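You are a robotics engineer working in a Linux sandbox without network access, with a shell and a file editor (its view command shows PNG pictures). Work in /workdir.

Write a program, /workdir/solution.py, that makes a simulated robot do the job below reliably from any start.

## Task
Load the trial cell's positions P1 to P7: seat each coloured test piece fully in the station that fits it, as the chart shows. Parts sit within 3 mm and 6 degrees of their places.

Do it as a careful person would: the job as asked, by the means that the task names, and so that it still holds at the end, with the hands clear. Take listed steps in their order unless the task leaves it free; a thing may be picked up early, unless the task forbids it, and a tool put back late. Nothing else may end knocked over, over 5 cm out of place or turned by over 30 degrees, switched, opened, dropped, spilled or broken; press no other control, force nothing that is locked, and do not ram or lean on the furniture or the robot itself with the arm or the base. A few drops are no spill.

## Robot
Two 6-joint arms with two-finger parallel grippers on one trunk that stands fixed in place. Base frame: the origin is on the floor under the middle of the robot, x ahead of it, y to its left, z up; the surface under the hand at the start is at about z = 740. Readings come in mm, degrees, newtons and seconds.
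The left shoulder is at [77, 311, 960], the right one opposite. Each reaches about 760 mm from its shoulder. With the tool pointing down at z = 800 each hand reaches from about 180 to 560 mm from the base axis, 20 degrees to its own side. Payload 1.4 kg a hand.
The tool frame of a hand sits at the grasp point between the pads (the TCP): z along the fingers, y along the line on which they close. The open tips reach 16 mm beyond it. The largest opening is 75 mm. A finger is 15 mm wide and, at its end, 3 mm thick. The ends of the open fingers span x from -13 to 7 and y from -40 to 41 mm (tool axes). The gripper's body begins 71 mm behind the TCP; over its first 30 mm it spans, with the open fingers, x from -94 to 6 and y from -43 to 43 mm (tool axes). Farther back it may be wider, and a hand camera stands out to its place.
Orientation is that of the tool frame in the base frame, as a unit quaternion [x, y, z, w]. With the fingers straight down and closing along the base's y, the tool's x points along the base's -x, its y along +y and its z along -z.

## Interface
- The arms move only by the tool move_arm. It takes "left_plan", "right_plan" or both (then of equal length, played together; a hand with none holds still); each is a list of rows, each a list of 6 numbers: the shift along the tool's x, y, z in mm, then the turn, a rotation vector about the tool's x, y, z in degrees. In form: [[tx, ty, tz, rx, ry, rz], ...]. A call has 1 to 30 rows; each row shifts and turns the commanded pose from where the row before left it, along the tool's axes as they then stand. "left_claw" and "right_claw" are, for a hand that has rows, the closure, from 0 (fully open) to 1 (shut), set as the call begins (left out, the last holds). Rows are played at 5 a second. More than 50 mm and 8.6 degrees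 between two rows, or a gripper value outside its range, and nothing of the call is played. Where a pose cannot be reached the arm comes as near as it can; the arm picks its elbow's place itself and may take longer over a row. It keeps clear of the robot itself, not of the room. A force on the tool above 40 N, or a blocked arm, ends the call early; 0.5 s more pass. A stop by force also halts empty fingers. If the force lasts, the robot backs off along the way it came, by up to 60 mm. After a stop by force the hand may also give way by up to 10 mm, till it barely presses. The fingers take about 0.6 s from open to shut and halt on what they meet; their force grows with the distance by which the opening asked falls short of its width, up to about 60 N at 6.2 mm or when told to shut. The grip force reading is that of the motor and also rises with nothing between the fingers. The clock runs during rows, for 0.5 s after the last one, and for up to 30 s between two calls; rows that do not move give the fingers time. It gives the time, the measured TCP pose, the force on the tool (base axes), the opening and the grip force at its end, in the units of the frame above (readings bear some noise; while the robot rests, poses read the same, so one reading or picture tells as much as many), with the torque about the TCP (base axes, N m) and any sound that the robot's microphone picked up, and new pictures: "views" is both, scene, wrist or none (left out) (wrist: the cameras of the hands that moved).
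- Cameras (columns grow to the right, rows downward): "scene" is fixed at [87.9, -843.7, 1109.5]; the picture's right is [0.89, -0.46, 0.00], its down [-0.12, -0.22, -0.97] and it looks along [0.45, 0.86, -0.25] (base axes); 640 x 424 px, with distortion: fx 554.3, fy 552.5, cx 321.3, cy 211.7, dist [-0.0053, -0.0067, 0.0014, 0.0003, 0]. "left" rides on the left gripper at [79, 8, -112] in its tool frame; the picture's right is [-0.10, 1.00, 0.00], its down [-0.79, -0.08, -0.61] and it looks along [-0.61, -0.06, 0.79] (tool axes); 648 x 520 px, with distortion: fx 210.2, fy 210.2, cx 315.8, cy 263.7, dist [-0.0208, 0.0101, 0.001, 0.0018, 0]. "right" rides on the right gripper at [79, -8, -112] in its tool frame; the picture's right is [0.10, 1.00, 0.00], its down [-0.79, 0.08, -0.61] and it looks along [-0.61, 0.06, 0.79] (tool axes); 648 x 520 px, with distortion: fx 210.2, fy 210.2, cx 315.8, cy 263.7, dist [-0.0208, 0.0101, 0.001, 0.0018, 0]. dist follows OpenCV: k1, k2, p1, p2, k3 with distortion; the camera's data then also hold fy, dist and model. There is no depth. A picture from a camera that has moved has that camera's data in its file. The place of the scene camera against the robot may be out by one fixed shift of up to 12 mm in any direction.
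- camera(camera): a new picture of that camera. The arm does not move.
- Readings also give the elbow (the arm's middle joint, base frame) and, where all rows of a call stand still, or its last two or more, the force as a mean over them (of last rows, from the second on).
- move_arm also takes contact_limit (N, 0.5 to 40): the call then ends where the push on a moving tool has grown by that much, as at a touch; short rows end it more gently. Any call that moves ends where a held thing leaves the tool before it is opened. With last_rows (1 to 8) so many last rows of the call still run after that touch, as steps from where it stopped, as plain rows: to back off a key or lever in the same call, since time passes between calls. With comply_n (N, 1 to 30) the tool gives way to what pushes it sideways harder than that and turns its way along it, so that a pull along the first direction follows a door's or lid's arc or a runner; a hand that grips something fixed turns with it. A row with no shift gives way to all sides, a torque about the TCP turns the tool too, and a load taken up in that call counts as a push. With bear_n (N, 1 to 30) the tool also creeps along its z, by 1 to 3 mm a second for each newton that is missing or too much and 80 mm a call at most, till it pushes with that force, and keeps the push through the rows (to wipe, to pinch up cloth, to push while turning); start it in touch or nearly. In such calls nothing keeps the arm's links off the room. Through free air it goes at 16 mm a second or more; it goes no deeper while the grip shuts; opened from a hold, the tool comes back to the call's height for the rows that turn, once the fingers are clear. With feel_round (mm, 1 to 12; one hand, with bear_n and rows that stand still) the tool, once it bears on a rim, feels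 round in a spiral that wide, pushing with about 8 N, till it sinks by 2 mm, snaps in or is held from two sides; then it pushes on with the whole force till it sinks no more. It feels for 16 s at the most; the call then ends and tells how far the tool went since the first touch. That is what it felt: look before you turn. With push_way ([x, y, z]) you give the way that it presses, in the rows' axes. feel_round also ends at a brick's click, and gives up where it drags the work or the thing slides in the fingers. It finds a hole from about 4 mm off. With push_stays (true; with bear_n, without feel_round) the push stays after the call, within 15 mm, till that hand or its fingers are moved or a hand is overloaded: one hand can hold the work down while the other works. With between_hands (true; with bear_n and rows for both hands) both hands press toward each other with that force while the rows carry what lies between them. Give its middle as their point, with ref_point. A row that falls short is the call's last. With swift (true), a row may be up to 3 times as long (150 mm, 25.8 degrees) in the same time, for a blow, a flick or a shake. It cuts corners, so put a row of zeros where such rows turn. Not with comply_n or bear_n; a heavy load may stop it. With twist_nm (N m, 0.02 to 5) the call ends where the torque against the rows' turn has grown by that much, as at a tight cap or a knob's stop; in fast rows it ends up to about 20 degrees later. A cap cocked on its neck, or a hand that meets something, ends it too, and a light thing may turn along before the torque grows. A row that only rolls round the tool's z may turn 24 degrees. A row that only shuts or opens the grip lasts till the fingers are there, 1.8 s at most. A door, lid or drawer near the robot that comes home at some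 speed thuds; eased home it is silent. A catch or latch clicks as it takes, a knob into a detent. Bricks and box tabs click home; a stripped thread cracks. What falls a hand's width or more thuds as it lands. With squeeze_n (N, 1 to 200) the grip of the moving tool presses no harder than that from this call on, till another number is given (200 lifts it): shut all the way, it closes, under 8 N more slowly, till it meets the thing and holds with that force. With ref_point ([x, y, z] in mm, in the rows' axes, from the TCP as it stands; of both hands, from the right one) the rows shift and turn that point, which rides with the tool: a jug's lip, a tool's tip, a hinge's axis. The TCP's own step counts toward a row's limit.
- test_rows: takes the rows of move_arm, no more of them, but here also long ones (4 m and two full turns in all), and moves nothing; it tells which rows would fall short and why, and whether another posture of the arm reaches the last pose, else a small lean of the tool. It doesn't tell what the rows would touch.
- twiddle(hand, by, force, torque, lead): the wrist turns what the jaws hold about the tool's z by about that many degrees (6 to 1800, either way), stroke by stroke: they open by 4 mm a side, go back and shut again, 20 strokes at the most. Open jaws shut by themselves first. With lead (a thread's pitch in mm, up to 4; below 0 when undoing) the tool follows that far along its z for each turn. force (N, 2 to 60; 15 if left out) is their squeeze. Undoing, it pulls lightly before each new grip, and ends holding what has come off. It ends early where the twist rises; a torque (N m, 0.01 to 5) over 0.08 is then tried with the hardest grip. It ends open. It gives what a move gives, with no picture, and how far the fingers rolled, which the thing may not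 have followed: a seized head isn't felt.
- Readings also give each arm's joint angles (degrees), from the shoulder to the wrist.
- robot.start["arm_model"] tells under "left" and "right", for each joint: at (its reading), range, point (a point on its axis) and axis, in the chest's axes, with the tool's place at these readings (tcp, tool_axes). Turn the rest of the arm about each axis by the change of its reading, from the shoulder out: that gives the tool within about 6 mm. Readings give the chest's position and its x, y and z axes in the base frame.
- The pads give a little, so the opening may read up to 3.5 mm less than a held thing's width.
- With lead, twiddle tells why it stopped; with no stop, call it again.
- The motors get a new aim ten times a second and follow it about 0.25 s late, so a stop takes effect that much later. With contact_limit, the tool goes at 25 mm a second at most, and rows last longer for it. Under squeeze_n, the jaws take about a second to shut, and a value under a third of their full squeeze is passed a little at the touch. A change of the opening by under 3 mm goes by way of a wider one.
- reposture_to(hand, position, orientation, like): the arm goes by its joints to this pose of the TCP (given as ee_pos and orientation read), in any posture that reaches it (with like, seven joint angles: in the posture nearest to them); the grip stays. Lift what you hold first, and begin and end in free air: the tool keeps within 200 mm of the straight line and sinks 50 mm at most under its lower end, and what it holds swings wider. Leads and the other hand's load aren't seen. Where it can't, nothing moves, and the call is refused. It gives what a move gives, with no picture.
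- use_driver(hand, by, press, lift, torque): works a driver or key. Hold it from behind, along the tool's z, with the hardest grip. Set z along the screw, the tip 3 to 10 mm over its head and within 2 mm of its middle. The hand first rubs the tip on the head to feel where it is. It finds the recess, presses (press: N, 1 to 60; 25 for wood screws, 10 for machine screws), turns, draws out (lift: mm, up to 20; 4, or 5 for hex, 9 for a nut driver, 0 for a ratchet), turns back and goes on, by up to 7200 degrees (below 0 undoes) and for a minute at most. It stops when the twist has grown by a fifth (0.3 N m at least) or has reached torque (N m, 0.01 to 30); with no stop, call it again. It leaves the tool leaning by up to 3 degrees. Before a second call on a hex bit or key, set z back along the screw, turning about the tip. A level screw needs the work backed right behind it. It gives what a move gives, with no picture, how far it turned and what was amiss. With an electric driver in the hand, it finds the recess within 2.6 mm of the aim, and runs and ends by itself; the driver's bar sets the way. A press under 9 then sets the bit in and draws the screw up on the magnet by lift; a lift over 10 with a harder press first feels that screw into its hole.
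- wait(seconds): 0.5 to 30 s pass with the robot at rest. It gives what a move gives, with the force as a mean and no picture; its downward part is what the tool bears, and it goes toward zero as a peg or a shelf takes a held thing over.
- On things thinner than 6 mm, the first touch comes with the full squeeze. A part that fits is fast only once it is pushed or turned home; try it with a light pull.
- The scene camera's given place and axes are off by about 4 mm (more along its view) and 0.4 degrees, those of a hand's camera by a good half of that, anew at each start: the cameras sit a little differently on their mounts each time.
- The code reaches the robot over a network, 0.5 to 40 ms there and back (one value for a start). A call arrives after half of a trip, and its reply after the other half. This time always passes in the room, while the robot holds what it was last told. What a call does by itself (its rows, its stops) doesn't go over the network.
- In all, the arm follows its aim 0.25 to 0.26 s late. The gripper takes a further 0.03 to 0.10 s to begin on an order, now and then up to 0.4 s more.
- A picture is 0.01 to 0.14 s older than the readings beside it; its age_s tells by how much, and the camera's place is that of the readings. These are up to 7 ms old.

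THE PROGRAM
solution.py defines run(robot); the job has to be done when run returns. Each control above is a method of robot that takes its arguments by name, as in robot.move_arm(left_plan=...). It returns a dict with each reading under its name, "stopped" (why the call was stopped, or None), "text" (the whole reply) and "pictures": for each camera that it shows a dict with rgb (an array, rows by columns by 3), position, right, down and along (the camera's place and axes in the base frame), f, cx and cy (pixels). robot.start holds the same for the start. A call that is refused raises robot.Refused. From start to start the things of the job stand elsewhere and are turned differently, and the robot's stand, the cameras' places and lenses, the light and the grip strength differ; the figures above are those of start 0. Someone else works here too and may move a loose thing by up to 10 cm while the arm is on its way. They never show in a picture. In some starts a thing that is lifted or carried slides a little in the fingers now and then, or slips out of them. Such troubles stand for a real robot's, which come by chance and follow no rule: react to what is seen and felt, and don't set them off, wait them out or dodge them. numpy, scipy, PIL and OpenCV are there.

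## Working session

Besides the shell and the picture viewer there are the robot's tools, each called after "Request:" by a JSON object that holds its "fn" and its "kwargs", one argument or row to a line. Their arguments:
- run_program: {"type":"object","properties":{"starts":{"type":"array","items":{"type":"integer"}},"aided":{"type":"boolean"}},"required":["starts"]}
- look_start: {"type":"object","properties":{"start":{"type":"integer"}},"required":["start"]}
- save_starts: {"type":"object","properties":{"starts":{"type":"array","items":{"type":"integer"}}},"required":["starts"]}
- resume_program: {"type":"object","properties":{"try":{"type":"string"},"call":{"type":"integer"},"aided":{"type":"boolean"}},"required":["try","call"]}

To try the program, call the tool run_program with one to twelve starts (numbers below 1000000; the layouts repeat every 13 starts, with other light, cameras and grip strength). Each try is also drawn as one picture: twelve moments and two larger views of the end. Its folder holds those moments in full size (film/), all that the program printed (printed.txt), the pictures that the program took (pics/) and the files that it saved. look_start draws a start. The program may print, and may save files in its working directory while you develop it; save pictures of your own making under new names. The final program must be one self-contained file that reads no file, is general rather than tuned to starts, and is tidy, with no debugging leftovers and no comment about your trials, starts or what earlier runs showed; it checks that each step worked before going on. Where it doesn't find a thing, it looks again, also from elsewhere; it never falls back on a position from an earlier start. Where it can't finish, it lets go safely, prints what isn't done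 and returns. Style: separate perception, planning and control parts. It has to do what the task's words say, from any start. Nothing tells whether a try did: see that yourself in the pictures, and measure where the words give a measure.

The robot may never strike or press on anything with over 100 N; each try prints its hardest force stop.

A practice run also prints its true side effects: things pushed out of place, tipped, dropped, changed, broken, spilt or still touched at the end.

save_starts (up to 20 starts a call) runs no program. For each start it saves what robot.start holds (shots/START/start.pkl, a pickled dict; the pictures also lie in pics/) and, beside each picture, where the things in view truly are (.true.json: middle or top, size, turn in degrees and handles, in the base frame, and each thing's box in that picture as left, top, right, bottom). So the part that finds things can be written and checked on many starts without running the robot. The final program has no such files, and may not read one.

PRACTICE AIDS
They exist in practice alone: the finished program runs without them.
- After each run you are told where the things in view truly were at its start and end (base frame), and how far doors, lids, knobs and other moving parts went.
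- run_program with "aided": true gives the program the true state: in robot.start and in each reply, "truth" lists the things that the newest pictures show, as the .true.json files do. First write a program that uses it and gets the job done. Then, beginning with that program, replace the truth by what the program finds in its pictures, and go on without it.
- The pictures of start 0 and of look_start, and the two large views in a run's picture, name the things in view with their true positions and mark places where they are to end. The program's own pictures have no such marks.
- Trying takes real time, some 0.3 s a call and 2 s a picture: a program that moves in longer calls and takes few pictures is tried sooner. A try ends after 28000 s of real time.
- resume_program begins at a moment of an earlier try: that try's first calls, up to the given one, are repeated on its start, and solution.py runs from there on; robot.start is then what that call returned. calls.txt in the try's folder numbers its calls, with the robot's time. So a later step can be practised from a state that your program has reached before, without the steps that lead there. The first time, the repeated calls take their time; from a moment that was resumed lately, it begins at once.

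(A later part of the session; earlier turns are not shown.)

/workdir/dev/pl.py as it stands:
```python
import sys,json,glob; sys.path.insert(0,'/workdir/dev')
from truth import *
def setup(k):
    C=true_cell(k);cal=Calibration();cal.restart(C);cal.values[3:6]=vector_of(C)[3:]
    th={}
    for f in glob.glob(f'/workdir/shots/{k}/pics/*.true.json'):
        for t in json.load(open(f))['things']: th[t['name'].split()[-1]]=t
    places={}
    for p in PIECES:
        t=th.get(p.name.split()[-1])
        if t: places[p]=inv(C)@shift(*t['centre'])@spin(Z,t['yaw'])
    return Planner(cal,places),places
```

```bash
cd /workdir; for s in 120 123 125 130; do python3 dev/sm.py 034 $s | cut -c1-330; done
```

```text
== 034_start120
  80 slug l l30 w34+24 c0.4 hp G33.2 uuu L-1 7 1 1 in(0.2 0.3 0.8)  Ssl.90(0.7)
 142 block r l20 w28+24 c11.7 RELAY hp G27.7 u L2 1
 207 block l l60 w38+12 c7.5 hpp G37.5 ?
   !!251.3 NOTE astray [ 0.2 -0.2 -1.8  1.7  0.1  0. ]
     uuuu L0 16 16 in(0.1 -0.0 16.7) uu L0 18 3 0 in(-0.4 0.4 1.3)  Sbl.87(0.9)
 317 bush l l50 w34+24 c1.6 hp G32.8 uu L-3 18 1 -0 in(0.4 -0.1 -0.0)  Sbu.93(0.0)
 404 plug l l40 w26+24 c0.9 hp G25.3 ?uu L-1 4 1 in(0.1 0.3 0.6)  Spl.74(-0.0)
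 467 shaft l l55 w30+24 c11.9 hp G29.3 u
   !!520.3 NOTE creep [-0.   0.2 -1.  -0.1  0.1 -0. ]
     uu
   !!526.0 NOTE creep [ 0.   0.7 -1.3  1.1  0.3 -0. ]
     u L-4 7 -0 in(0.5 0.3 -0.0)  Ssh.94(0.5 r-7 -0.1]) Ssh.88(0.3 r-7 -0.2]) Ssh.91(0.6 r-8 0.4])
 568 shaft l l66 w30+24 c21.4  Ssh.93(0.4 r-8 -0.1])hpp G29.3 uuu L0 8 -0 in(1.3 0.3 0.1)  Ssh.91(0.4 r0 0.1])
 634 key l l10 w16+24 c20.7 RELAY hp G15.4 u L1 0
 701 key r l65 w46+12 c16.6 hp G45.0 uu
   !!760.0 NOTE creep [-0.  -0.3  0.9 -0.5 -1.1  0. ]
     uuu L1 13 13 in(-0.5 -0.6 13.6) uu L-1 14 14 in(-0.9 -0.2 13.9) uuu L-0 14 14 in(-0.8 -0.3 13.8) uu L1 14 15 in(-1.7 0.7 14.6) uu L1 14 14 in(-0.3 -0.1 14.0) uu L-0 17 17 in(-5.1 5.5 17.0) uu L1 14 14 in(-0.3 -0.3 13.6) u L-1 13 14 in(-1.1 0.0 13.9) uu L1 14 13 in(-0.5 -0.1 13.8) uu L2 16 16 in(-3.2 8.4 16.9) 
   !!946.4 MISHAP the purple key does not go into its station
     u L0 -4 S-
 998 key r l65 w46+12 c16.3 hp G45.0 uu L1 16 16 in(-6.5 2.4 16.2) uuu L-0 15 14 in(-1.9 0.9 14.9) uuu L1 14 13 13 in(-1.0 0.1 14.1) uu L1 14 14 in(-1.4 0.4 14.6) 
   !!1140.6 NOTE astray [ 0.1 -0.3  1.8 -0.2  0.2  0. ]
     uu L-1 1 0 in(-0.1 -0.0 0.8) 
   !!1161.2 NOTE astray [-0.1  2.  -0.6 -1.1 -0.1 -0.2]
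      Ske.94(1.6)
1161 link r l40 w24+24 c3.9 hp G23.3 uu L0 3 1 1 in(-0.5 -0.1 0.8)  Sli.88(0.0) Ssl.93(1.0) Sbl.85(1.2) Sbu.81(-0.2) Spl.70(-0.1) Ssh.95(-0.0 r1 -0.1]) Sli.85(0.3) Ske.88(0.6)
the purple key does not go into its station
All seven pieces are seated.

== 034_start123
~
  82 slug l l20 w34+24 c0.1 hp G32.7 u L-2 5 1 1 in(-1.1 0.3 0.9)  Ssl.90(-0.3)
 140 block r l65 w28+24 c12.1 hp G27.3 uuu L-1 10 1 0 in(0.2 -0.5 1.0)  Sbl.97(0.7)
 232 bush r l40 w34+24 c1.0 h~p G33.2 uu L-2 16 4 0 in(-0.9 -0.3 0.0)  Sbu.91(-0.3)
 299 plug l l30 w26+24 c0.5 hp G25.4 
   !!322.7 STOP t: 322.7
     
   !!322.7 MISHAP the left arm was stopped: stopped in row 9 (left hand): the held thing left the tool; the commanded pose is now the measured one
      S- S- S- S-
   !!348.9 NOTE located yellow plug 0.81 [-22.9 243.5  15.4] [-0.  0.  1.] 3
     
 349 plug l l29 w26+24 c0.5 hp G25.3 [slid 1 0 2 0 2 -0][slid 4 -0 1 0 3 -0]uuuu L-2 9 1 0 in(0.4 1.0 0.8)  Spl.79(-0.3)
 420 shaft l l45 w30+24 c5.9 hp G29.1 uu L-3 5 0 in(-0.1 0.4 0.4)  Ssh.91(0.8 r-6 -0.1]) Ssh.92(0.4 r-6 -0.5]) Ssh.92(0.7 r-6 0.9])
 500 shaft l l50 w30+24 c9.2  Ssh.95(0.5 r-6 -0.2])hp G28.9 u L-2 5 0 in(0.6 0.2 0.3)  Ssh.96(0.6 r5 0.1]) Ssh.91(0.1 r5 -0.1]) Ssh.92(0.5 r6 1.2])
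 577 shaft l l45 w30+24 c18.5  Ssh.94(0.8 r3 ])hp G29.1 uuuuu L-6 1 0 in(-0.1 0.1 0.5)  Ssh.95(0.9 r6 -0.1]) Ssh.93(0.1 r6 -0.2]) Ssh.91(0.4 r7 1.1])
 668 shaft l l45 w30+24 c6.5  Ssh.93(0.9 r7 0.3])hp G28.9 uuu L0 6 0 in(-0.5 0.4 0.4)  Ssh.95(1.1 r4 0.2]) Ssh.95(0.1 r5 -0.2]) Ssh.94(0.6 r6 1.3])
 747 shaft l l45 w30+24 c18.6  Ssh.93(0.9 r4 0.3])hp G29.0 uuu L-4 5 1 0 in(0.3 0.4 0.5)  Ssh.92(0.8 r-4 -0.3]) Ssh.87(0.5 r-3 -0.7])
 820 key l l25 w44+24 c8.0 RELAY hp G43.3 u L-0 -0
 876 key r l50 w44+24 c3.3 hp G43.3 
   !!904.3 STOP t: 904.3
     
   !!904.3 MISHAP the right arm was stopped: stopped in row 10 (right hand): the held thing left the tool; the commanded pose is now the measured one
      S-
 915 key r l50 w44+24 c3.4 hpp G43.4 uuu L1 2 2 in(-0.4 -1.5 1.3)  Ske.93(1.0)
 994 link r l25 w24+24 c3.5 hp G23.3 uu L1 7 0 in(-0.3 0.0 0.3)  Sli.87(-0.6) Ssl.88(-0.6) Sbl.88(1.4) Sbu.69(-0.4) Spl.82(0.4) Ssh.97(0.5 r-4 0.6]) Ske.86(1.1) Sli.81(0.0) Ssh.84(0.5 r-3 -0.5])
the left arm was stopped: stopped in row 9 (left hand): the held thing left the tool; the commanded pose is now the measured one
the right arm was stopped: stopped in row 10 (right hand): the held thing left the tool; the commanded pose is now the measured one
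All seven pieces are seated.

== 034_start125
  83 slug l l20 w34+24 c0.1 hp G32.7 uu L-0 7 1 in(-0.7 0.3 0.5)  Ssl.93(-0.5)
 132 block r l60 w28+24 c4.0 hpp G27.2 u
   !!201.6 NOTE creep [ 0.  -0.3  1.2 -1.5  0.8 -0. ]
     uu L-3 1 0 in(-0.6 0.4 0.8)  Sbl.98(0.7)
 221 bush r l35 w34+24 c0.6 
 228 bush r l35 w34+24 c0.6 ~~h~p G32.8 ~uu L0 18 0 in(-1.3 -0.6 0.3)  Sbu.90(-0.5)
 287 plug l l35 w26+24 c0.7 hp G25.4 uuu L-1 9 1 0? in(-0.2 -0.1 0.4)  Spl.73(-0.0)
 369 shaft l l50 w30+24 c6.5 hp G29.1 uuu
   !!427.5 NOTE creep [-0.1 -0.1 -1.5  1.  -0.8  0. ]
     uu L-3 9 -0 in(0.4 0.4 0.2)  Ssh.95(0.7 r-7 ]) Ssh.94(0.3 r-7 -0.6]) Ssh.94(0.6 r-8 ])
 470 shaft l l50 w30+24 c11.6  Ssh.97(0.5 r-6 ])
   !!491.4 NOTE creep [-0.1 -0.5 -1.4  0.1 -0.6  0. ]
     hpp G29.1 u
   !!531.2 NOTE creep [-0.1 -0.  -0.9  0.8 -0.7  0. ]
     u
   !!541.4 NOTE creep [-0.1 -0.3 -1.7  0.3  0.  -0.1]
     u
   !!547.0 NOTE creep [ 0.  -0.2 -1.   1.6  0.2 -0. ]
     u
   !!555.6 NOTE creep [ 0.  -0.2 -0.9 -0.3 -0.2 -0.1]
     uu L1 9 1 0 in(0.5 -0.0 0.2)  Ssh.94(0.6 r8 0.1]) Ssh.95(-0.0 r8 -0.5]) Ssh.89(0.2 r9 0.9])
 603 shaft l l50 w30+24 c18.9  Ssh.96(0.7 r8 0.2])hp G28.8 uu L1 11 0 in(-0.5 0.3 0.3)  Ssh.95(0.6 r-8 ]) Ssh.94(0.3 r-8 -0.5]) Ssh.95(0.6 r-9 1.4])
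 687 shaft l l60 w30+24 c12.0  Ssh.98(0.4 r-7 -0.2])hp G29.1 u L1 9 0 in(-0.3 -0.2 0.3)  Ssh.96(0.2 r-9 -0.1]) Ssh.93(0.4 r-9 -0.5]) Ssh.96(0.5 r-9 ])
 766 shaft l l60 w30+24 c16.6  Ssh.97(0.2 r-8 -0.3])
 784 shaft l l50 w30+24 c12.4  Ssh.97(0.2 r-7 -0.2])h
   !!809.8 NOTE creep [-0.  -0.2 -1.1  1.8 -0.5 -0. ]
     p G29.1 uuu L-4 5 1 0 in(0.7 -0.0 0.3)  Ssh.95(0.6 r2 0.2])
 854 key l l15 w16+24 c7.1 RELAY hp G15.1 u L1 1
 907 key r l50 w44+24 c2.9 hp G43.4 uu L-0 2 2 in(-0.6 -0.8 1.0)  Ske.98(1.1)
 982 link r l20 w24+24 c3.8 hp G23.4 uu L-4 3 1 in(-0.5 -0.1 0.5)  Sli.92(-0.2) Ssl.93(-0.9) Sbl.87(1.4) Sbu.75(-0.1) Spl.96(-0.4) Ssh.96(-0.1 r2 0.6]) Ske.86(0.0) Sli.79(0.6)
All seven pieces are seated.

== 034_start130
~
  77 slug l l20 w34+24 c0.1 hp G32.5 uu L-0 9 0 in(-0.6 0.3 0.6)  Ssl.91(-0.6)
 141 block r l65 w28+24 c3.7 hp G27.7 [slid 2 0 0 -0 0 0]uu L-1 4 1 1 in(1.0 -0.1 1.5)  Sbl.93(0.5)
 212 bush r l35 w34+24 c0.8 hp G33.1 uu L-4 14 0 in(-0.8 -0.5 0.5)  Sbu.89(-0.3)
 272 plug l l35 w26+24 c0.7 hp G25.0 uu L-1 8 -0? in(0.0 0.5 0.4)  Spl.74(-0.5)
 339 shaft l l50 w30+24 c6.8 hp G28.8 uuuuu L-3 5 -0 in(0.6 0.4 0.5)  Ssh.90(0.5 r15 ]) Ssh.91(-0.2 r16 -0.4]) Ssh.93(-0.2 r15 0.4])
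 430 shaft l l51 w30+24 c7.2  Ssh.97(0.5 r15 0.1])hp G29.2 u L1 10 0 in(-1.0 0.1 0.3)  Ssh.94(0.6 r-7 ]) Ssh.91(0.4 r-7 -0.5]) Ssh.90(0.6 r-8 0.5])
 501 shaft l l55 w30+24 c11.9  Ssh.96(0.5 r-7 -0.3])hp G28.7 uu L-3 4 0 in(0.8 -0.1 0.3)  Ssh.94(0.5 r-9 ]) Ssh.92(0.3 r-9 -0.5]) Ssh.86(0.5 r-10 0.3])
 579 shaft l l58 w30+24 c19.7  Ssh.94(0.5 r-9 0.2])hp G29.1 
   !!618.7 STOP t: 618.7
     
   !!618.7 MISHAP the left arm was stopped: stopped in row 7 (left hand): the held thing left the tool; the commanded pose is now the measured one
      S- S- S- S-
   !!656.9 NOTE located orange shaft 0.68 [56.2 13.3 14.9] [ 0.  -0.7  0.7] 3
     
 657 shaft r l51 w30+9 c48.6 RELAY hp G29.0 ?u L2 2
 722 shaft l l50 w30+24 c6.7 hp G29.2 u L-2 7 3 2 in(1.0 0.2 2.5)  Ssh.88(0.5 r15 -0.1]) Ssh.91(-0.3 r16 -0.3]) Ssh.93(-0.2 r14 0.6])
 810 shaft l l51 w30+24 c7.2  Ssh.95(0.5 r14 0.2])hp G28.9 uu L-0 6 0 in(0.8 0.2 0.2)  Ssh.96(0.6 r1 -0.1])
 863 key l l50 w16+24 c9.7 RELAY hhppp G15.5 [slid 3 0 3 -0 -1 0]u L1 1
 945 key r l50 w44+24 c2.9 hp G43.4 [slid 1 0 3 0 2 -0]uuuu L0 5 2 2 in(-0.4 -1.0 1.3)  Ske.92(1.0)
1043 link r l15 w24+24 c3.8 hp G23.1 uuuu L-1 4 0 in(-0.8 0.2 0.4)  Sli.87(-0.5) Ssl.90(-0.8) Sbl.89(1.5) Sbu.73(-0.5) Spl.84(0.2) Ssh.94(-0.3 r0 0.4]) Ske.92(-3.3) Sli.81(-0.1)
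the left arm was stopped: stopped in row 7 (left hand): the held thing left the tool; the commanded pose is now the measured one
All seven pieces are seated.
```

```bash
cd /workdir && wc -l mc/out0.txt; grep -c " ok " mc/out0.txt; grep -v " ok  [0-9]*s" mc/out0.txt | cut -c1-220; pgrep -af mc.py
```

```text
150 mc/out0.txt
149
60 [ 562. -100.] 0.0 ok  Blink:rc4w24 6s
64 [612.   0.] 0.0 ok  link:rc38w24 7s
67 [ 562. -100.] 0.0 FAIL ['white link']  NONE:link[ 698. -585.] NONE:link[ 698. -585.] 8s
98 [612. 100.] 0.0 ok  key:lc29w44 4s
134 [562.   0.] 0.0 ok  Bkey:lc0w16 5s
```

```bash
cd /workdir && for r in "027 55" "028 68" "029 81" "030 94"; do python3 dev/sm.py $r | grep -A3 " key r\| block l" | grep -v "link\|bush" | cut -c1-300; done; awk '$1>700 && $1<950' runs/034_start120/log.txt | cut -c1-150 | head -120
```

```text
 192 block l l60 w38+12 c7.5 hp G37.1 uu L-1 16 16 in(-0.5 0.6 16.5) uu L-0 16 16 in(0.2 -0.2 17.1) uu L-2 4 0 in(-1.3 1.3 0.7)  Sbl.87(1.1)
 356 plug l l40 w26+24 c0.9 hp G25.5 uu L-2 4 0 in(0.2 0.3 0.6)  Spl.80(-0.1)
 410 shaft l l55 w30+24 c11.5 hp G29.1 
--
 533 key r l65 w46+12 c16.9 hp G45.2 uu L-0 14 14 in(-0.4 -0.4 13.5) uuu L0 14 14 in(-0.8 -0.1 14.0) uuu L1 14 14 in(-0.9 -0.0 14.0) uu L2 15 15 in(-2.5 1.5 15.6) uu L-0 2 1 1 in(-0.2 0.3 0.8)  Ske.87(1.2)
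All seven pieces are seated.

 188 block l l60 w38+12 c7.5 
   !!204.0 MISHAP the blue block is not where it was
      S-
 215 block l l60 w38+12 c9.1 hp G37.3 uu L0 17 17 in(0.1 0.4 16.8) uuu L0 17 17 in(0.0 0.3 16.9) uu L-1 16 16 in(-1.0 1.3 15.7) uu L1 19 19 in(3.1 -4.6 18.7) uu L-0 17 17 in(-0.3 0.3 17.1) uuuuuuu L-0 17 17 in(0.3 0.3 16.8) u L1 17 17 in(0.2 -0.3 17.1) uuu L1 17 17 in(0.0 -0.1 16.9) uuuu L-0 8 5 0 i
   !!565.8 NOTE astray [ 0.2 -0.1  1.8 -0.7 -0.   0.2]
     
--
 845 key r l65 w46+12 c16.4 hp G44.9 uuu L-1 2 1 in(0.0 -0.6 0.8)  Ske.89(1.3)
the blue block is not where it was
All seven pieces are seated.
 185 block l l60 w38+12 c7.5 hp G37.2 uuu L-1 16 16 in(-0.3 0.5 16.3) uu L1 15 15 in(-0.6 0.8 16.0) uu L-0 7 -0 in(-0.9 1.0 0.8)  Sbl.87(1.1)
 351 plug l l40 w26+24 c0.9 hp G25.3 uu L-2 7 0 in(-0.2 0.2 0.7)  Spl.78(0.1)
 409 shaft l l55 w30+24 c11.2 hp G29.3 u
--
 527 key r l65 w46+12 c16.9 ~~hp G45.1 uu L0 13 13 in(-0.3 -0.6 13.4) uuu L1 13 14 in(-0.6 -0.4 13.7) uu L1 13 14 in(-0.1 -0.3 13.6) uu L2 15 16 in(-1.9 0.9 15.0) uu L0 4 1 1 in(-0.2 0.1 0.9)  Ske.82(1.4)
All seven pieces are seated.

 186 block l l60 w38+12 c7.5 hpp G37.2 uu L0 16 16 in(-0.3 0.6 16.5) u L0 16 16 in(-0.1 0.3 16.7) uuuu L-1 6 0 in(-1.0 1.0 0.9)  Sbl.90(1.1)
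 348 plug l l40 w26+24 c0.9 hp G25.1 uuu L-2 8 0 in(-0.1 0.2 0.6)  Spl.78(-0.1)
 402 shaft l l55 w30+24 c11.7 hp G28.7 u
--
 538 key r l65 w46+12 c16.7 hp G45.1 uuu L-0 14 14 in(-0.8 -0.2 13.9) uuu L0 14 14 in(-1.0 -0.2 14.3) uu L1 14 14 in(-1.1 0.1 14.2) uu L2 15 16 in(-1.9 0.9 15.1) uu L-1 1 1 in(-0.2 0.0 0.9)  Ske.90(1.2)
All seven pieces are seated.

 701.2 v98 r q0.83 n1087 [ 0.2  0.1  0.  -0.   0.  -0. ] 
 701.2 PLAN purple key right lean 65 w46+12 c16.6 [-252.6   -8.3   33.8] -> None
 716.5 v99 r q0.71 n1356 [ 0.1  1.  -1.6  0.   0.   0.2] 
 716.5   spot white link 0.56 [-184.8 -108.4   -0.    89.9    5.6    5.6]
 716.5   spot purple key 0.83 [-248.7   -3.1   12.5    0.     0.1  121.9]
 719.4 v100 r q0.70 n1180 [-0.9  0.2 -0.5 -0.2 -0.   0.1] 
 719.4   track purple key 0.95 [-249.8   -3.9   13.3   -0.     0.3  118.8] 
 719.4   pick purple key h26 [-0.   2.9  2.8  0.2  0.2  3.1]
 724.2 v101 r q0.76 n837 [-0.5  1.7 -0.3 -0.1  0.   0.4] 
 724.2   track purple key 0.92 [-248.8   -2.4   11.4   -0.     0.3  120. ] 
 724.2   pick purple key h0 [-1.1 -1.5  0.  -0.3 -0.1 -0.8]
 725.8 GRIP purple key 45.0 want 46.0 at [15.3  0.4 18.2]
 728.5 v102 r q0.72 n1286 [ 0.8  0.2 -0.8 -0.1  0.   0.2] 
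 728.5   held q0.89 chg [-0.1  0.3  0.1 -0.4 -0.5 -0. ]  [-248.7   -2.9   66.1] 
 744.8 v103 r q0.80 n1246 [ 0.1 -0.6  1.2  0.1 -0.1  0. ] 
 744.8   held q0.92 chg [-0.1 -0.   0.3 -1.6 -0.2 -0.7]  [ 90.4 -88.4 109.3] 
 750.5 v104 r q0.78 n1259 [-0.9 -0.7  0.9  0.  -0.2 -0. ] 
 750.5   held q0.92 chg [-0.  -0.   0.2 -1.1  0.1 -0.5]  [ 96.3 -95.3  94.9] 
 750.5   line_up [-1.7 -1.7 10.7 -0.5 -0.2  0.6] F [3.6, 1.6, 0.0]
 755.3 v105 r q0.80 n1247 [ 1.4 -0.2  1.1 -0.   0.1  0. ] 
 755.3   held q0.89 chg [ 0.  -0.   0.1 -0.9 -0.  -0.4]  [ 98.7 -99.6  97.6] 
 755.3   line_up [ 3.   0.6 12.2 -0.2 -0.7 -0.6] F [0.3, 0.3, -1.7]
 760.0 NOTE creep [-0.  -0.3  0.9 -0.5 -1.1  0. ]
 760.0 v106 r q0.78 n1265 [ 0.  -0.3  0.6  0.1 -0.1  0. ] 
 760.0   held q0.94 chg [-0.  -0.1  0.1 -0.9  0.1 -0.4]  [ 96.6 -96.7  93.8] 
 760.0   line_up [-0.4 -1.   9.3 -0.1 -0.2  0.5] F [1.4, -0.2, 0.3]
 762.0 v107 r q0.79 n1262 [ 0.1 -0.6  1.   0.1 -0.1 -0.1] 
 762.0   held q0.92 chg [-0.   0.   0.1 -0.3  0.1 -0.2]  [ 96.8 -97.5  94. ] 
 762.0   line_up [ 0.4 -0.9  9.3 -0.2 -0.3  0.4] F [-3.5, -2.4, -2.8]
 772.1 v108 r q0.77 n1258 [-0.  -0.3  0.9  0.  -0.   0.1] 
 772.1   held q0.91 chg [ 0.1 -0.   0.  -0.3  0.3 -0.2]  [ 97.2 -97.1  94.4] 
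 772.1   line_up [-0.1 -0.5  9.8 -0.1 -0.   0.2] F [-2.9, -0.4, -2.4]
 774.0   lowered [ 0.8 -0.4  0.9 -0.  -0.1  0.2] F [-4.4, -0.9, 0.7]
 776.8   pressed [ 0.5 -0.8 13.1 -0.2 -0.1  0.3] F [-1.5, 0.3, 2.1]
 779.5   pressed [-0.9 -1.1 13.3 -0.1 -0.3  0.1] F [1.1, 3.0, 4.4]
 779.5 v109 r q0.75 n1185 [ 0.3 -0.2  0.5  0.2  0.1  0. ] 
 779.5   held q0.91 chg [ 0.1 -0.  -0.  -0.5  0.6 -0.4]  [ 95.5 -97.7  83. ] 
 779.5   inside [-0.5 -0.6 13.6 -0.  -0.2  0.1] F [1.1, 3.0, 4.4]
 785.3 v110 r q0.78 n1278 [-0.7 -0.5  1.1  0.  -0.1 -0.1] 
 785.3   held q0.94 chg [-0.  -0.   0.  -0.1  0.  -0.1]  [ 94.  -98.   92.9] 
 785.3   line_up [ 1.  -3.7  8.1 -0.8 -0.5  0.4] F [-8.0, -4.1, -2.3]
 794.6 v111 r q0.80 n1235 [-0.3 -0.5  0.4  0.1 -0.1 -0. ] 
 794.6   held q0.88 chg [ 0.  -0.1  0.  -0.3  0.2 -0.2]  [ 98.5 -96.8  99.5] 
 794.6   line_up [ 0.1  0.  14.8 -0.1 -0.2  0.1] F [0.0, 0.8, -0.5]
 796.7   lowered [ 0.1  0.1 -0.9 -0.2 -0.3  0.1] F [-9.1, -2.8, 0.9]
 799.4   pressed [-2.  -0.8 14.  -0.2 -0.7 -0.2] F [-4.7, -0.7, 1.4]
 802.1   pressed [-1.9 -0.6 13.6 -0.1 -0.3  0. ] F [-5.5, -0.1, 4.5]
 802.1 v112 r q0.75 n1186 [ 0.6 -0.1  0.5  0.3  0.1  0. ] 
 802.1   held q0.90 chg [ 0.1 -0.  -0.1 -0.4  0.6 -0.3]  [ 95.8 -97.2  83.2] 
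 802.1   inside [-0.9 -0.2 13.9  0.1 -0.3 -0. ] F [-5.5, -0.1, 4.5]
 808.0 v113 r q0.80 n1251 [-1.  -0.7  0.3  0.  -0.1 -0. ] 
 808.0   held q0.89 chg [-0.   0.  -0.   0.1  0.2 -0. ]  [ 96.8 -96.5  96.6] 
 808.0   line_up [-1.1  0.4 12.  -0.2  0.   0.1] F [3.0, 0.8, -2.2]
 809.9 v114 r q0.80 n1254 [-0.5 -0.3  0.2  0.  -0.1 -0. ] 
 809.9   held q0.90 chg [ 0.  -0.  -0.  -0.1  0.4 -0. ]  [ 96.7 -98.4  96.3] 
 809.9   line_up [ 0.8  0.4 11.2 -0.3 -0.2 -0.3] F [4.1, 2.1, -1.3]
 812.9 v115 r q0.78 n1256 [-0.2 -0.2  0.5  0.1 -0.  -0. ] 
 812.9   held q0.92 chg [ 0.  -0.  -0.   0.   0.4 -0. ]  [ 96.1 -97.6  95.7] 
 812.9   line_up [-0.  -0.2 10.9 -0.4 -0.2  0. ] F [-1.0, -0.1, -1.3]
 814.8   lowered [-0.1  0.5 -0.1 -0.3 -0.1 -0.1] F [-9.7, -4.2, 1.7]
 817.5   pressed [-1.2  0.8 13.5  0.   0.1  0.1] F [5.0, 3.4, 3.1]
 820.2   pressed [-2.   0.9 13.6  0.6  0.1 -0.1] F [-4.5, -1.0, 2.9]
 820.2 v116 r q0.76 n1186 [ 0.3  0.   0.3  0.2  0.1 -0. ] 
 820.2   held q0.91 chg [ 0.1 -0.  -0.1 -0.4  0.6 -0.3]  [ 95.5 -97.6  83.1] 
 820.2   inside [-0.8 -0.3 13.8  0.8  0.2 -0.1] F [-4.5, -1.0, 2.9]
 826.0 v117 r q0.80 n1235 [-0.1 -0.3  1.   0.1 -0.  -0. ] 
 826.0   held q0.90 chg [ 0.  -0.  -0.   0.   0.3 -0. ]  [ 99.6 -94.8  97.1] 
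 826.0   line_up [-1.5 -0.3 13.  -0.1 -0.1  0.3] F [-9.0, -4.2, -1.4]
 829.9 v118 r q0.80 n1230 [ 0.  -0.3  0.9  0.  -0.  -0. ] 
 829.9   held q0.90 chg [-0.  -0.   0.1  0.   0.4  0. ]  [100.3 -95.9  99.5] 
 829.9   line_up [-0.1  0.1 15.  -0.3 -0.4 -0. ] F [-5.7, -2.6, -1.6]
 832.0   lowered [ 1.4  0.9  0.8 -0.3 -0.4 -0.1] F [-13.2, -5.0, 1.6]
 834.7   pressed [-0.2 -1.9 14.5  0.   0.1  0.4] F [2.9, 2.0, 3.0]
 837.5   pressed [-1.8 -2.1 14.6  0.3 -0.2  0. ] F [-1.9, 0.2, 4.3]
 837.5 v119 r q0.75 n1184 [ 0.7  0.3  0.3  0.2  0.1 -0. ] 
 837.5   held q0.90 chg [ 0.1 -0.  -0.1 -0.3  0.9 -0.3]  [ 96.7 -96.3  83.7] 
 837.5   inside [-1.7  0.7 14.6  0.4 -0.1 -0.1] F [-1.9, 0.2, 4.3]
 843.3 v120 r q0.77 n1225 [-0.2 -0.   0.3  0.1 -0.1  0. ] 
 843.3   held q0.80 chg [ 2.1 -0.2 -2.5  2.4  1.   0.9]  [ 94.5 -98.2  86.2] 
 843.3   line_up [ 0.4 -2.   1.5 -0.3 -0.  -0.1] F [5.8, 2.4, -2.3]
 848.7 v121 r q0.79 n1266 [-0.7 -0.4  0.4  0.  -0.1  0.1] 
 848.7   held q0.91 chg [-0.4  0.   0.1  0.   0.6  0. ]  [ 97.6 -97.6  94.3] 
 848.7   line_up [ 0.4 -0.1  9.5 -0.2 -0.   0. ] F [2.5, 1.6, -1.5]
 850.6   lowered [ 0.5 -0.   0.6 -0.2 -0.1  0. ] F [-5.9, -1.6, 1.1]
 853.3   pressed [-2.  -1.  13.7 -0.2 -0.8 -0.7] F [1.1, 1.2, 2.0]
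 856.0   pressed [-2.2 -1.1 13.7 -0.  -0.5 -0.3] F [-6.4, -0.6, 2.6]
 856.0 v122 r q0.76 n1183 [1.  0.  0.4 0.2 0.1 0. ] 
 856.0   held q0.92 chg [-0.  -0.  -0.2  0.2  0.8  0. ]  [ 96.  -97.8  83.4] 
 856.0   inside [-0.3 -0.1 14.   0.1 -0.4  2.4] F [-6.4, -0.6, 2.6]
 861.9 v123 r q0.77 n1244 [-0.7 -0.3  0.6  0.1 -0.1  0.1] 
 861.9   held q0.92 chg [-0.3 -0.   0.3 -0.4  1.2 -0.3]  [ 96.4 -99.3  90.9] 
 861.9   line_up [ 2.1 -0.8  5.8 -0.2 -0.4  0.2] F [-1.9, -0.7, -1.8]
 868.5 v124 r q0.79 n1232 [-0.7 -0.5  0.6  0.1 -0.1 -0. ] 
 868.5   held q0.90 chg [-0.1 -0.   0.1 -0.4  0.7 -0.4]  [ 97.3 -96.9  93. ] 
 868.5   line_up [-0.4 -0.2  8.5 -0.1  0.1  0.7] F [-5.3, -2.3, -2.1]
 870.3   lowered [-0.7 -0.5 -0.2 -0.2  0.1  0.7] F [-7.0, -2.9, 1.5]
 873.0   pressed [-5.5  2.1 16.8  1.   0.6  0.5] F [5.8, 3.7, -0.9]
 875.7   pressed [-6.6  3.7 17.   1.4  0.7  0.1] F [6.5, 4.2, 1.8]
 875.7 v125 r q0.77 n1140 [ 0.7  0.3 -0.4  0.2  0.1 -0. ] 
 875.7   held q0.83 chg [-0.2 -0.   0.2 -0.7  0.4 -0.5]  [101.  -92.8  85.2] 
 875.7   inside [-5.1  5.5 17.   1.5  0.8 -3. ] F [6.5, 4.2, 1.8]
 882.9 v126 r q0.78 n1232 [-1.4 -0.5 -0.1  0.1 -0.1  0. ] 
 882.9   held q0.91 chg [-0.1  0.   0.2  0.   0.7 -0. ]  [ 98.5 -96.2  98.1] 
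 882.9   line_up [-2.1 -0.3 13.6 -0.   0.2  0.3] F [6.5, 3.2, -0.6]
 884.9 v127 r q0.81 n1224 [-0.5 -0.3  0.   0.  -0.1 -0. ] 
 884.9   held q0.92 chg [-0.1  0.   0.1 -0.   0.5 -0.1]  [ 98.9 -98.6  98.3] 
 884.9   line_up [ 0.4  0.2 13.2 -0.1 -0.2 -0.3] F [4.0, 2.2, -1.7]
 888.1   lowered [-0.5 -0.4  1.3 -0.1 -0.1 -0.2] F [-3.3, -0.6, 2.1]
 890.8   pressed [-2.  -1.  13.9  0.5  0.3  0.2] F [-0.2, 1.5, -0.7]
 893.5   pressed [-2.7 -1.2 13.5  0.3  0.4  0.5] F [-0.3, 2.3, 2.2]
 893.5 v128 r q0.76 n1185 [0.  0.1 0.2 0.2 0.1 0.1] 
 893.5   held q0.89 chg [ 0.1 -0.  -0.  -0.   1.1 -0.2]  [ 95.6 -98.2  83.1] 
 893.5   inside [-0.3 -0.3 13.6  0.4  0.4  0.3] F [-0.3, 2.3, 2.2]
 899.4 v129 r q0.79 n1233 [ 0.3  0.1  0.3  0.  -0.   0. ] 
 899.4   held q0.89 chg [-0.1 -0.   0.1  0.1  0.6  0.1]  [ 97.5 -96.   98.1] 
 899.4   line_up [ 0.5 -0.2 13.6 -0.  -0.1 -0.1] F [-0.4, 0.3, -1.9]
 901.5   lowered [-0.  -0.1 -0.9 -0.1 -0.1 -0.1] F [-8.9, -4.0, 1.0]
 904.2   pressed [ 1.1  0.5 13.4  0.1 -0.1 -0.4] F [-2.4, -0.8, 1.7]
 906.9   pressed [ 1.3  0.3 13.5  0.7  0.2 -0.3] F [3.8, 3.4, 3.8]
 906.9 v130 r q0.75 n1180 [-0.4  0.2 -0.3  0.2  0.  -0.1] 
```

```bash
cd /workdir && ls runs/034_start120/dbg | grep held_key | wc -l; python3 - <<'EOF'
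import cv2,glob,numpy as np
fs=[f for f in sorted(glob.glob('/workdir/runs/034_start120/dbg/*held_key*'))]
fs=fs[3:][::3][:16]
ims=[cv2.imread(f) for f in fs]
while len(ims)%4: ims.append(ims[0]*0)
cv2.imwrite('/workdir/v/g.png',np.vstack([np.hstack(ims[k:k+4]) for k in range(0,len(ims),4)]))
EOF
```

```text
59
```

View /workdir/v/g.png

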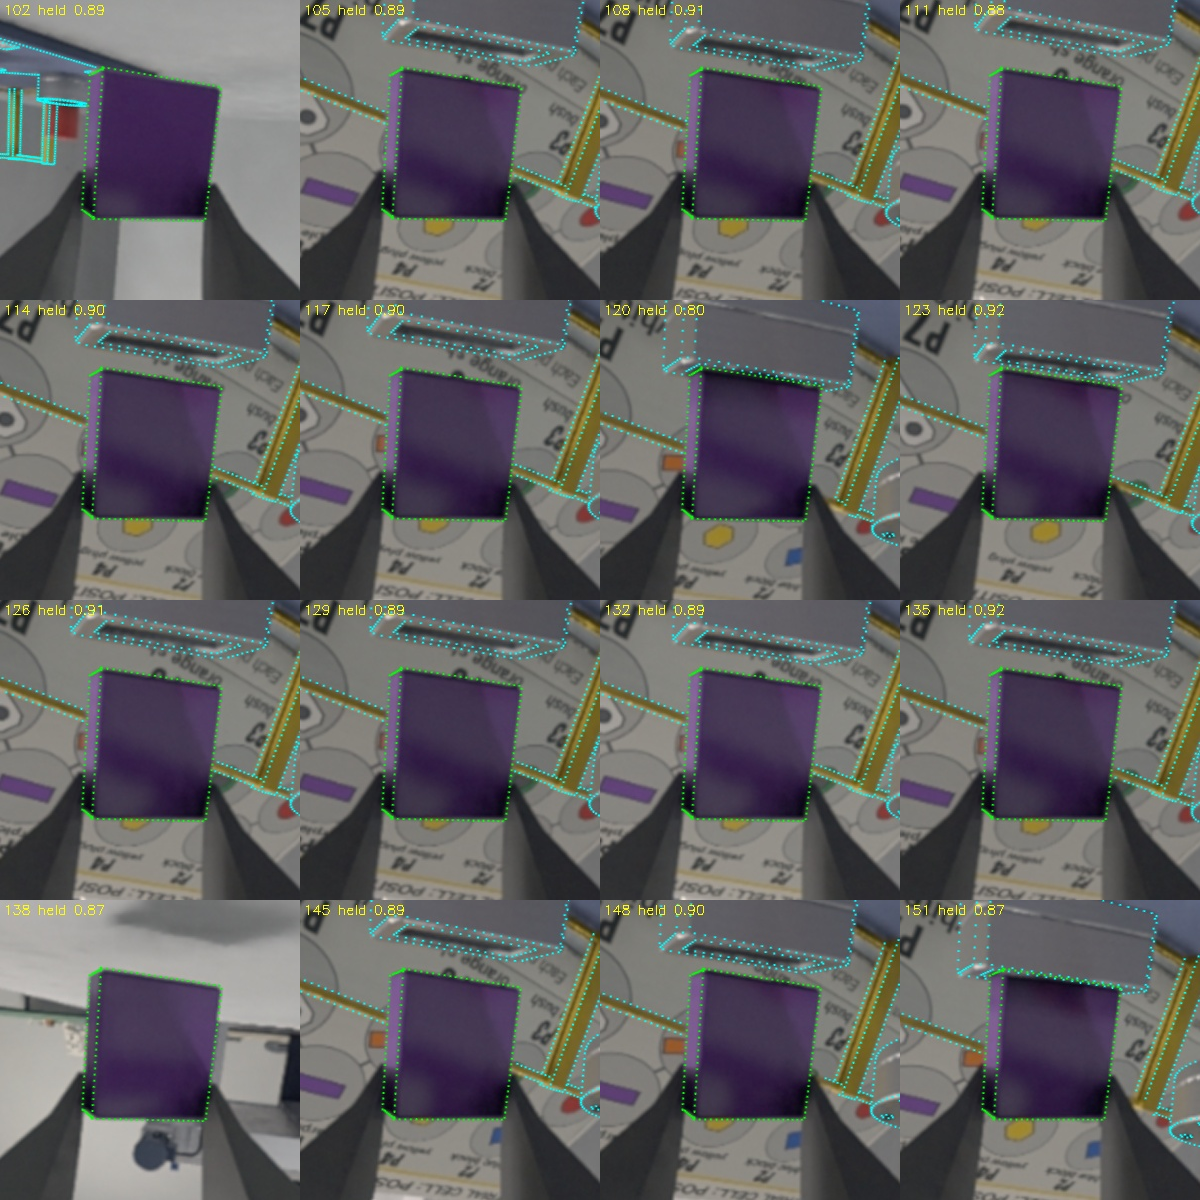

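```bash
cd /workdir; ls; wc -l src/*.py; cat src/55_hand.py
```

```text
dev
mc
pics
runs
shots
solution.py
src
src_015
src_018
src_021
src_022pre
src_023
src_027
src_030
src_033
src_v1
start0
v
   235 src/10_geometry.py
   365 src/20_models.py
   622 src/30_vision.py
   210 src/35_observer.py
   486 src/40_planning.py
   172 src/50_control.py
   289 src/55_hand.py
   244 src/60_job.py
  2623 total


CARRYING_PACE = .4

# Where a piece is offered to its station, one try after another: along the line of sight, across it, and turned.
TRIES = [(0, 0, 0), (0, 0, 0), (1.8, 0, 0), (-1.8, 0, 0), (0, 0, 3), (0, 0, -3), (0, 1.5, 0), (0, -1.5, 0),
         (3.4, 0, 0), (-3.4, 0, 0)]


class Hand:
    """An arm that works in the cell's frame, guided by its camera."""

    def __init__(self, arm, observer, planner):
        self.name, self.arm, self.observer, self.planner = arm.hand, arm, observer, planner
        self.calibration = observer.calibration
        self.trim = np.zeros(6)     # what the last picture showed the calibration to be off by, here
        self.sees_cell = False      # whether that picture could be fitted to the cell
        self.piece = None           # the piece in the jaws
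        self.grasp = None           # how it sits there
        self.pinch = None           # the way in which the jaws last closed
        self.hover = None           # the pose from which the hand is reaching for a piece

    @property
    def held(self):
        return self.grasp and self.grasp.pose

    @property
    def tool(self):
        return self.tool_for(self.arm.joints)

    def tool_for(self, joints):
        return self.calibration.tool(self.name, joints + self.trim, self.arm.lag)

    def readings_for(self, tool):
        joints = self.calibration.readings_for(self.name, tool) - self.trim
        if np.isnan(joints).any() or joint_room(joints).min() < -4:
            raise Mishap(f"the {self.name} hand cannot reach its aim")
        return joints

    def look(self, touching=False):
        """Takes a picture; measures in it where the hand is and how its piece sits in the jaws."""
        view = self.observer.hand_view(self.name, self.arm.picture(), self.piece, self.held, not touching)
        seen = joints_for(self.name, self.calibration.cell @ view.pose @ inv(self.observer.mounts[self.name]))
        known = self.arm.joints + self.calibration.joint_error(self.name, self.arm.joints, self.arm.lag)
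        self.trim, self.sees_cell = np.nan_to_num(seen - known), view.registered
        if self.piece is not None:
            self.observer.refine_grasp(view, self.name, self.piece, self.grasp)
        return view

    # ---- coarse moves

    def travel_to_joints(self, joints, margin=TRAVEL_CLEARANCE):
        self.trim = np.zeros(6)
        for _ in range(3):
            if np.abs(joints - self.arm.joints).max() < 2:
                return
            self.arm.anchor()
            ends = self.name, self.arm.joints, joints, self.arm.opening
            if (self.arm.follow(self.planner.carrying_route(*ends, self.piece, self.held), CARRYING_PACE) if self.piece
                    else self.arm.follow(self.planner.route(*ends, margin=margin))):
                return
        raise Mishap(f"the {self.name} arm does not get to its aim")

    def travel(self, tool, margin=TRAVEL_CLEARANCE):
        self.trim = np.zeros(6)
        self.travel_to_joints(self.readings_for(tool), margin)

    def park(self):
        self.travel_to_joints(PARKED)

    def stride(self, tool):
        """Goes straight to a pose, to a few millimetres."""
        self.arm.follow(self.readings_for(line_between(self.tool, tool)), .5)

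    def withdraw(self, distance, upward=UP):
        """Draws the hand straight back, as far as the arm allows."""
        path = self.calibration.readings_for(self.name, line_between(self.tool, moved(self.tool, distance * upward)))
        path = path[:1 + np.cumprod(joint_room(path[1:]) > 0).sum()] - self.trim
        if len(path) > 1:
            self.arm.follow(path, .5)

    # ---- fine moves. The shoulder swings a spot on the tool along an arc, and taps on the wrist shift that arc.

    def miss(self, aim, spot, joints=None):
        """Shift and turn of the tool from its aim, at a spot and in its axes; the spot's z is the way up."""
        return vector_of(inv(spot) @ self.tool_for(self.arm.joints if joints is None else joints) @ inv(aim) @ spot)

    def arc(self, aim, spot):
        """The change of shoulder and wrist that leads to the aim, and how far the shoulder alone would miss it."""
        miss, slopes = with_slopes(partial(self.miss, aim, spot), self.arm.joints)
        joints = self.arm.joints - SHOULDER_ONLY * miss[Z] / slopes[Z, 1]
        miss, slopes = with_slopes(partial(self.miss, aim, spot), joints)
        change = least_squares(slopes, -miss, (.2, .2, .2, 2, 2, 2), (0, 30, 0, 3, 3, .7))
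        return joints + change - self.arm.joints, miss - slopes[:, 1] * miss[Z] / slopes[Z, 1]

    def tap_in(self, aim, spot, slack):
        start = self.arm.joints
        for _ in range(10):
            change, miss = self.arc(aim, spot)
            if norm(miss[:2]) < slack:
                return
            self.arm.tap(change)
            if np.abs(self.arm.joints - start)[:3].max() > CREEP:
                dbg("NOTE creep", self.arm.joints - start)
                return self.arm.anchor()

    def nudge(self, aim, across, along):
        """Corrects the hand's place in free air till it is this near to its aim, across and along the way up."""
        spot, extra = shift(*aim[:3, 3]), 0.
        for _ in range(4):
            miss = self.miss(aim, spot)
            if norm(miss[:3]) > 14 or norm(miss[3:]) > 4:
                self.stride(aim)
            self.tap_in(aim, spot, across)
            if abs(self.miss(aim, spot)[Z]) < along:
                return
            angle = self.arc(aim, spot)[0][1]
            extra = extra * (extra * angle > 0) + min(.15 * np.sign(angle), 0)
            self.arm.swing(np.clip(angle + extra, -3, 3))
            extra += .2 * np.sign(angle)

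    # ---- picking

    def sight(self, piece):
        """Looks at the piece that the hand is about to take; its pose."""
        last, sighting = self.observer.places[piece], self.observer.track(self.look(), piece)
        if sighting is None:
            raise Mishap(f"the {piece.name} is no longer where it was")
        sighting.pose = piece.like(sighting.pose, last)
        self.observer.note(piece, sighting)
        if norm(sighting.pose[:3, 3] - last[:3, 3]) > 12 or norm(vector_of(inv(last) @ sighting.pose)[3:]) > 15:
            raise Mishap(f"the {piece.name} has moved")
        return sighting.pose

    def reach(self, piece, plan):
        """Comes down round a piece from the hover over it; returns the piece's pose in the tool."""
        pose = self.observer.places[piece]
        relative, upward = inv(pose) @ plan.tool, way_out(plan.tool, plan.upward)
        top = (carry(pose, piece.shape.corners) - plan.tool[:3, 3]) @ upward
        for height, across, along in ((top.max() + FINGER_TIP + 8, 2., 6.), (0, 1., 2.2)):
            self.stride(moved(pose @ relative, (height + 2) * upward))
            for _ in range(3):
                self.nudge(moved(pose @ relative, height * upward), across, along)
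                pose = self.sight(piece)
                aim = moved(pose @ relative, height * upward)
                miss = self.miss(aim, shift(*aim[:3, 3]))
                dbg("pick", piece, height, miss)
                if norm(miss[:2]) < across + along / 2 + .5 and abs(miss[Z]) < along + .8:
                    break
        return inv(self.tool) @ pose

    def pick(self, piece, plan):
        self.hover = plan.hover
        before = self.reach(piece, plan)
        self.pinch = plan.pinch
        self.arm.grip()
        dbg("gripped", self, piece, plan, before)
        if not .6 * plan.pinch.width < self.arm.opening < plan.pinch.width + 6:
            raise Mishap(f"the jaws did not close on the {piece.name}")
        self.piece, self.arm.gripped, self.arm.weight = piece, self.arm.opening, piece.weight
        self.grasp = Grasp(squared_up(piece, before, plan.pinch), plan.pinch, self.arm.opening)
        self.observer.forget(piece)
        self.hover = None
        self.withdraw(plan.rise, plan.upward)
        self.look()

    # ---- placing

    def come_over(self, goal, height, upward):
        """Carries the piece over its goal; returns the like pose that suits the way it is held."""
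        for _ in range(3):
            pose = self.planner.plan_placing(self.name, self.piece, self.held, self.pinch, goal)[0]
            if pose is None:
                raise Mishap(f"the {self.piece.name} cannot be placed as it is held")
            planned = self.held
            self.travel(moved(pose, height * upward) @ inv(planned))
            self.look()
            slide = vector_of(self.held @ inv(planned))
            if norm(slide[:3]) < 3 and norm(slide[3:]) < 4:
                break
        return pose

    def line_up(self, pose, spot, slack):
        """Holds the piece a little over a pose, on the arc along which the shoulder will bring it there."""
        for _ in range(3):
            aim = pose @ inv(self.held)
            joints = self.readings_for(aim)
            slopes = with_slopes(partial(self.miss, aim, spot), joints)[1]
            joints = joints + SHOULDER_ONLY * MOUTH_GAP / slopes[Z, 1]
            if norm(self.tool_for(joints)[:3, 3] - self.tool[:3, 3]) > 8:
                self.stride(self.tool_for(joints))
            self.arm.settle(joints)
            for _ in range(4):
                self.look()
                aim = pose @ inv(self.held)
                miss, gap = self.arc(aim, spot)[1], self.miss(aim, spot)[Z]
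                dbg("line_up", self, np.r_[miss[:2], gap, miss[3:]])
                if norm(miss[:2]) > 6 or norm(miss[3:]) > 2 + slack or not 3 < gap < 3 * MOUTH_GAP:
                    break
                if norm(miss[:2]) < slack + .4:
                    return
                self.tap_in(aim, spot, slack)

    def lower(self, pose, spot):
        """Swings the piece down to a pose, or till it touches."""
        aim = pose @ inv(self.held)
        for beyond in (3, 5):
            if self.miss(aim, spot)[Z] > 1.5:
                miss, slopes = with_slopes(partial(self.miss, aim, spot), self.arm.joints)
                self.arm.swing(-(miss[Z] + beyond) / slopes[Z, 1])
        dbg("lowered", self, self.miss(aim, spot))

    def press(self, pose, spot, force):
        """Pushes the piece toward a pose, shaking it; returns how far over that it ends."""
        aim, upward = pose @ inv(self.held), spot[:3, Z]
        height = max(self.miss(aim, spot)[Z] - 4, 0)
        self.arm.shake(self.readings_for(moved(aim, height * upward)), np.r_[.5, .5, np.full(8, 1.)],
                       -force * self.calibration.cell[:3, :3] @ upward)
        dbg("pressed", self, self.miss(aim, spot))
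        return self.miss(aim, spot)[Z]

    def let_go(self, upward, joints, force=0 * UP):
        """Eases the arm at these joint angles, opens the jaws and draws the hand back."""
        self.observer.places[self.piece] = self.tool @ self.held
        self.arm.relax(joints, self.calibration.cell[:3, :3] @ force)
        self.piece = self.grasp = None
        self.arm.open(self.pinch.release)
        self.withdraw(HOVER, way_out(self.tool, upward))

    def leave_in_station(self, seat):
        """Lets a seated piece go. One that would roll is left leaning on one side of its forks."""
        piece = self.piece
        if not piece.rolls:
            return self.let_go(piece.axis, self.arm.joints)
        leaning = piece.seat @ shift(y=-.5) @ spin(X, 1.2) @ inv(piece.seat) @ seat
        self.let_go(piece.axis, self.readings_for(leaning @ inv(self.held)), -2 * piece.seat[:3, Y])

    def put_down(self, goal=None):
        """Stands the held piece on the table, at the goal if one is given."""
        goal = self.planner.plan_rest(self.name, self.piece, self.held, self.pinch)[0] if goal is None else goal
        if goal is None:
            raise Mishap(f"there is no place to set the {self.piece.name} down")
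        pose = self.come_over(goal, HOVER, UP)
        spot = shift(*pose[:2, 3], floor_under(*pose[:2, 3]))
        self.line_up(pose, spot, 2.)
        self.lower(pose, spot)
        self.press(pose, spot, 1.5)
        self.let_go(UP, self.arm.joints)

    def insert(self):
        """Puts the held piece into its station, pushes it home and lets go."""
        piece = self.piece
        seat = self.come_over(piece.seat, piece.stroke + OVER_STATION, piece.axis)
        foot = piece.seat @ shift(z=piece.shape.corners[:, Z].min())
        depth = (piece.stroke - 1) * piece.axis
        sight = way_across((self.tool @ self.observer.mounts[self.name])[:3, 3] - foot[:3, 3], piece.axis)
        for along, across, turn in TRIES:
            offset = along * sight + across * np.cross(piece.axis, sight)
            pose, spot = moved(seat @ spin(Z, turn), offset), moved(foot, offset)
            self.line_up(moved(pose, depth), moved(spot, depth), .45)
            if not self.sees_cell:
                raise Mishap(f"the station of the {piece.name} cannot be made out")
            self.lower(moved(pose, depth), moved(spot, depth))
            height = np.inf
            for force in (2, 3, 4, 6, 8):
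                before, height = height, self.press(pose, spot, force)
                if height < .7 or (before - height < .5 and not 2.5 < height < piece.stroke - 4):
                    break
            self.look(touching=True)
            dbg("inside", self, self.miss(seat @ inv(self.held), foot))
            if self.miss(seat @ inv(self.held), foot)[Z] < piece.stroke / 2:
                return self.leave_in_station(seat)
            self.withdraw(piece.stroke + MOUTH_GAP - height, piece.axis)
        raise Mishap(f"the {piece.name} does not go into its station")

    def back_off(self):
        """After a mishap: draws the hand into free air, with its piece if it still has it."""
        self.arm.anchor()
        if self.piece is not None and self.arm.has_lost:
            self.observer.hints[self.piece] = (self.tool @ self.held)[:3, 3]
            self.piece = self.grasp = self.arm.gripped = None
            self.arm.weight = 0.
        elif self.piece is None and self.pinch and self.arm.opening < self.pinch.release - 5:
            self.arm.open(self.pinch.release)
        hover, self.hover = self.hover, None
        if hover is not None:
            self.stride(hover)
        elif self.tool[Z, 3] < 170:
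            self.withdraw(HOVER, way_out(self.tool, UP) if self.piece is None else UP)
```

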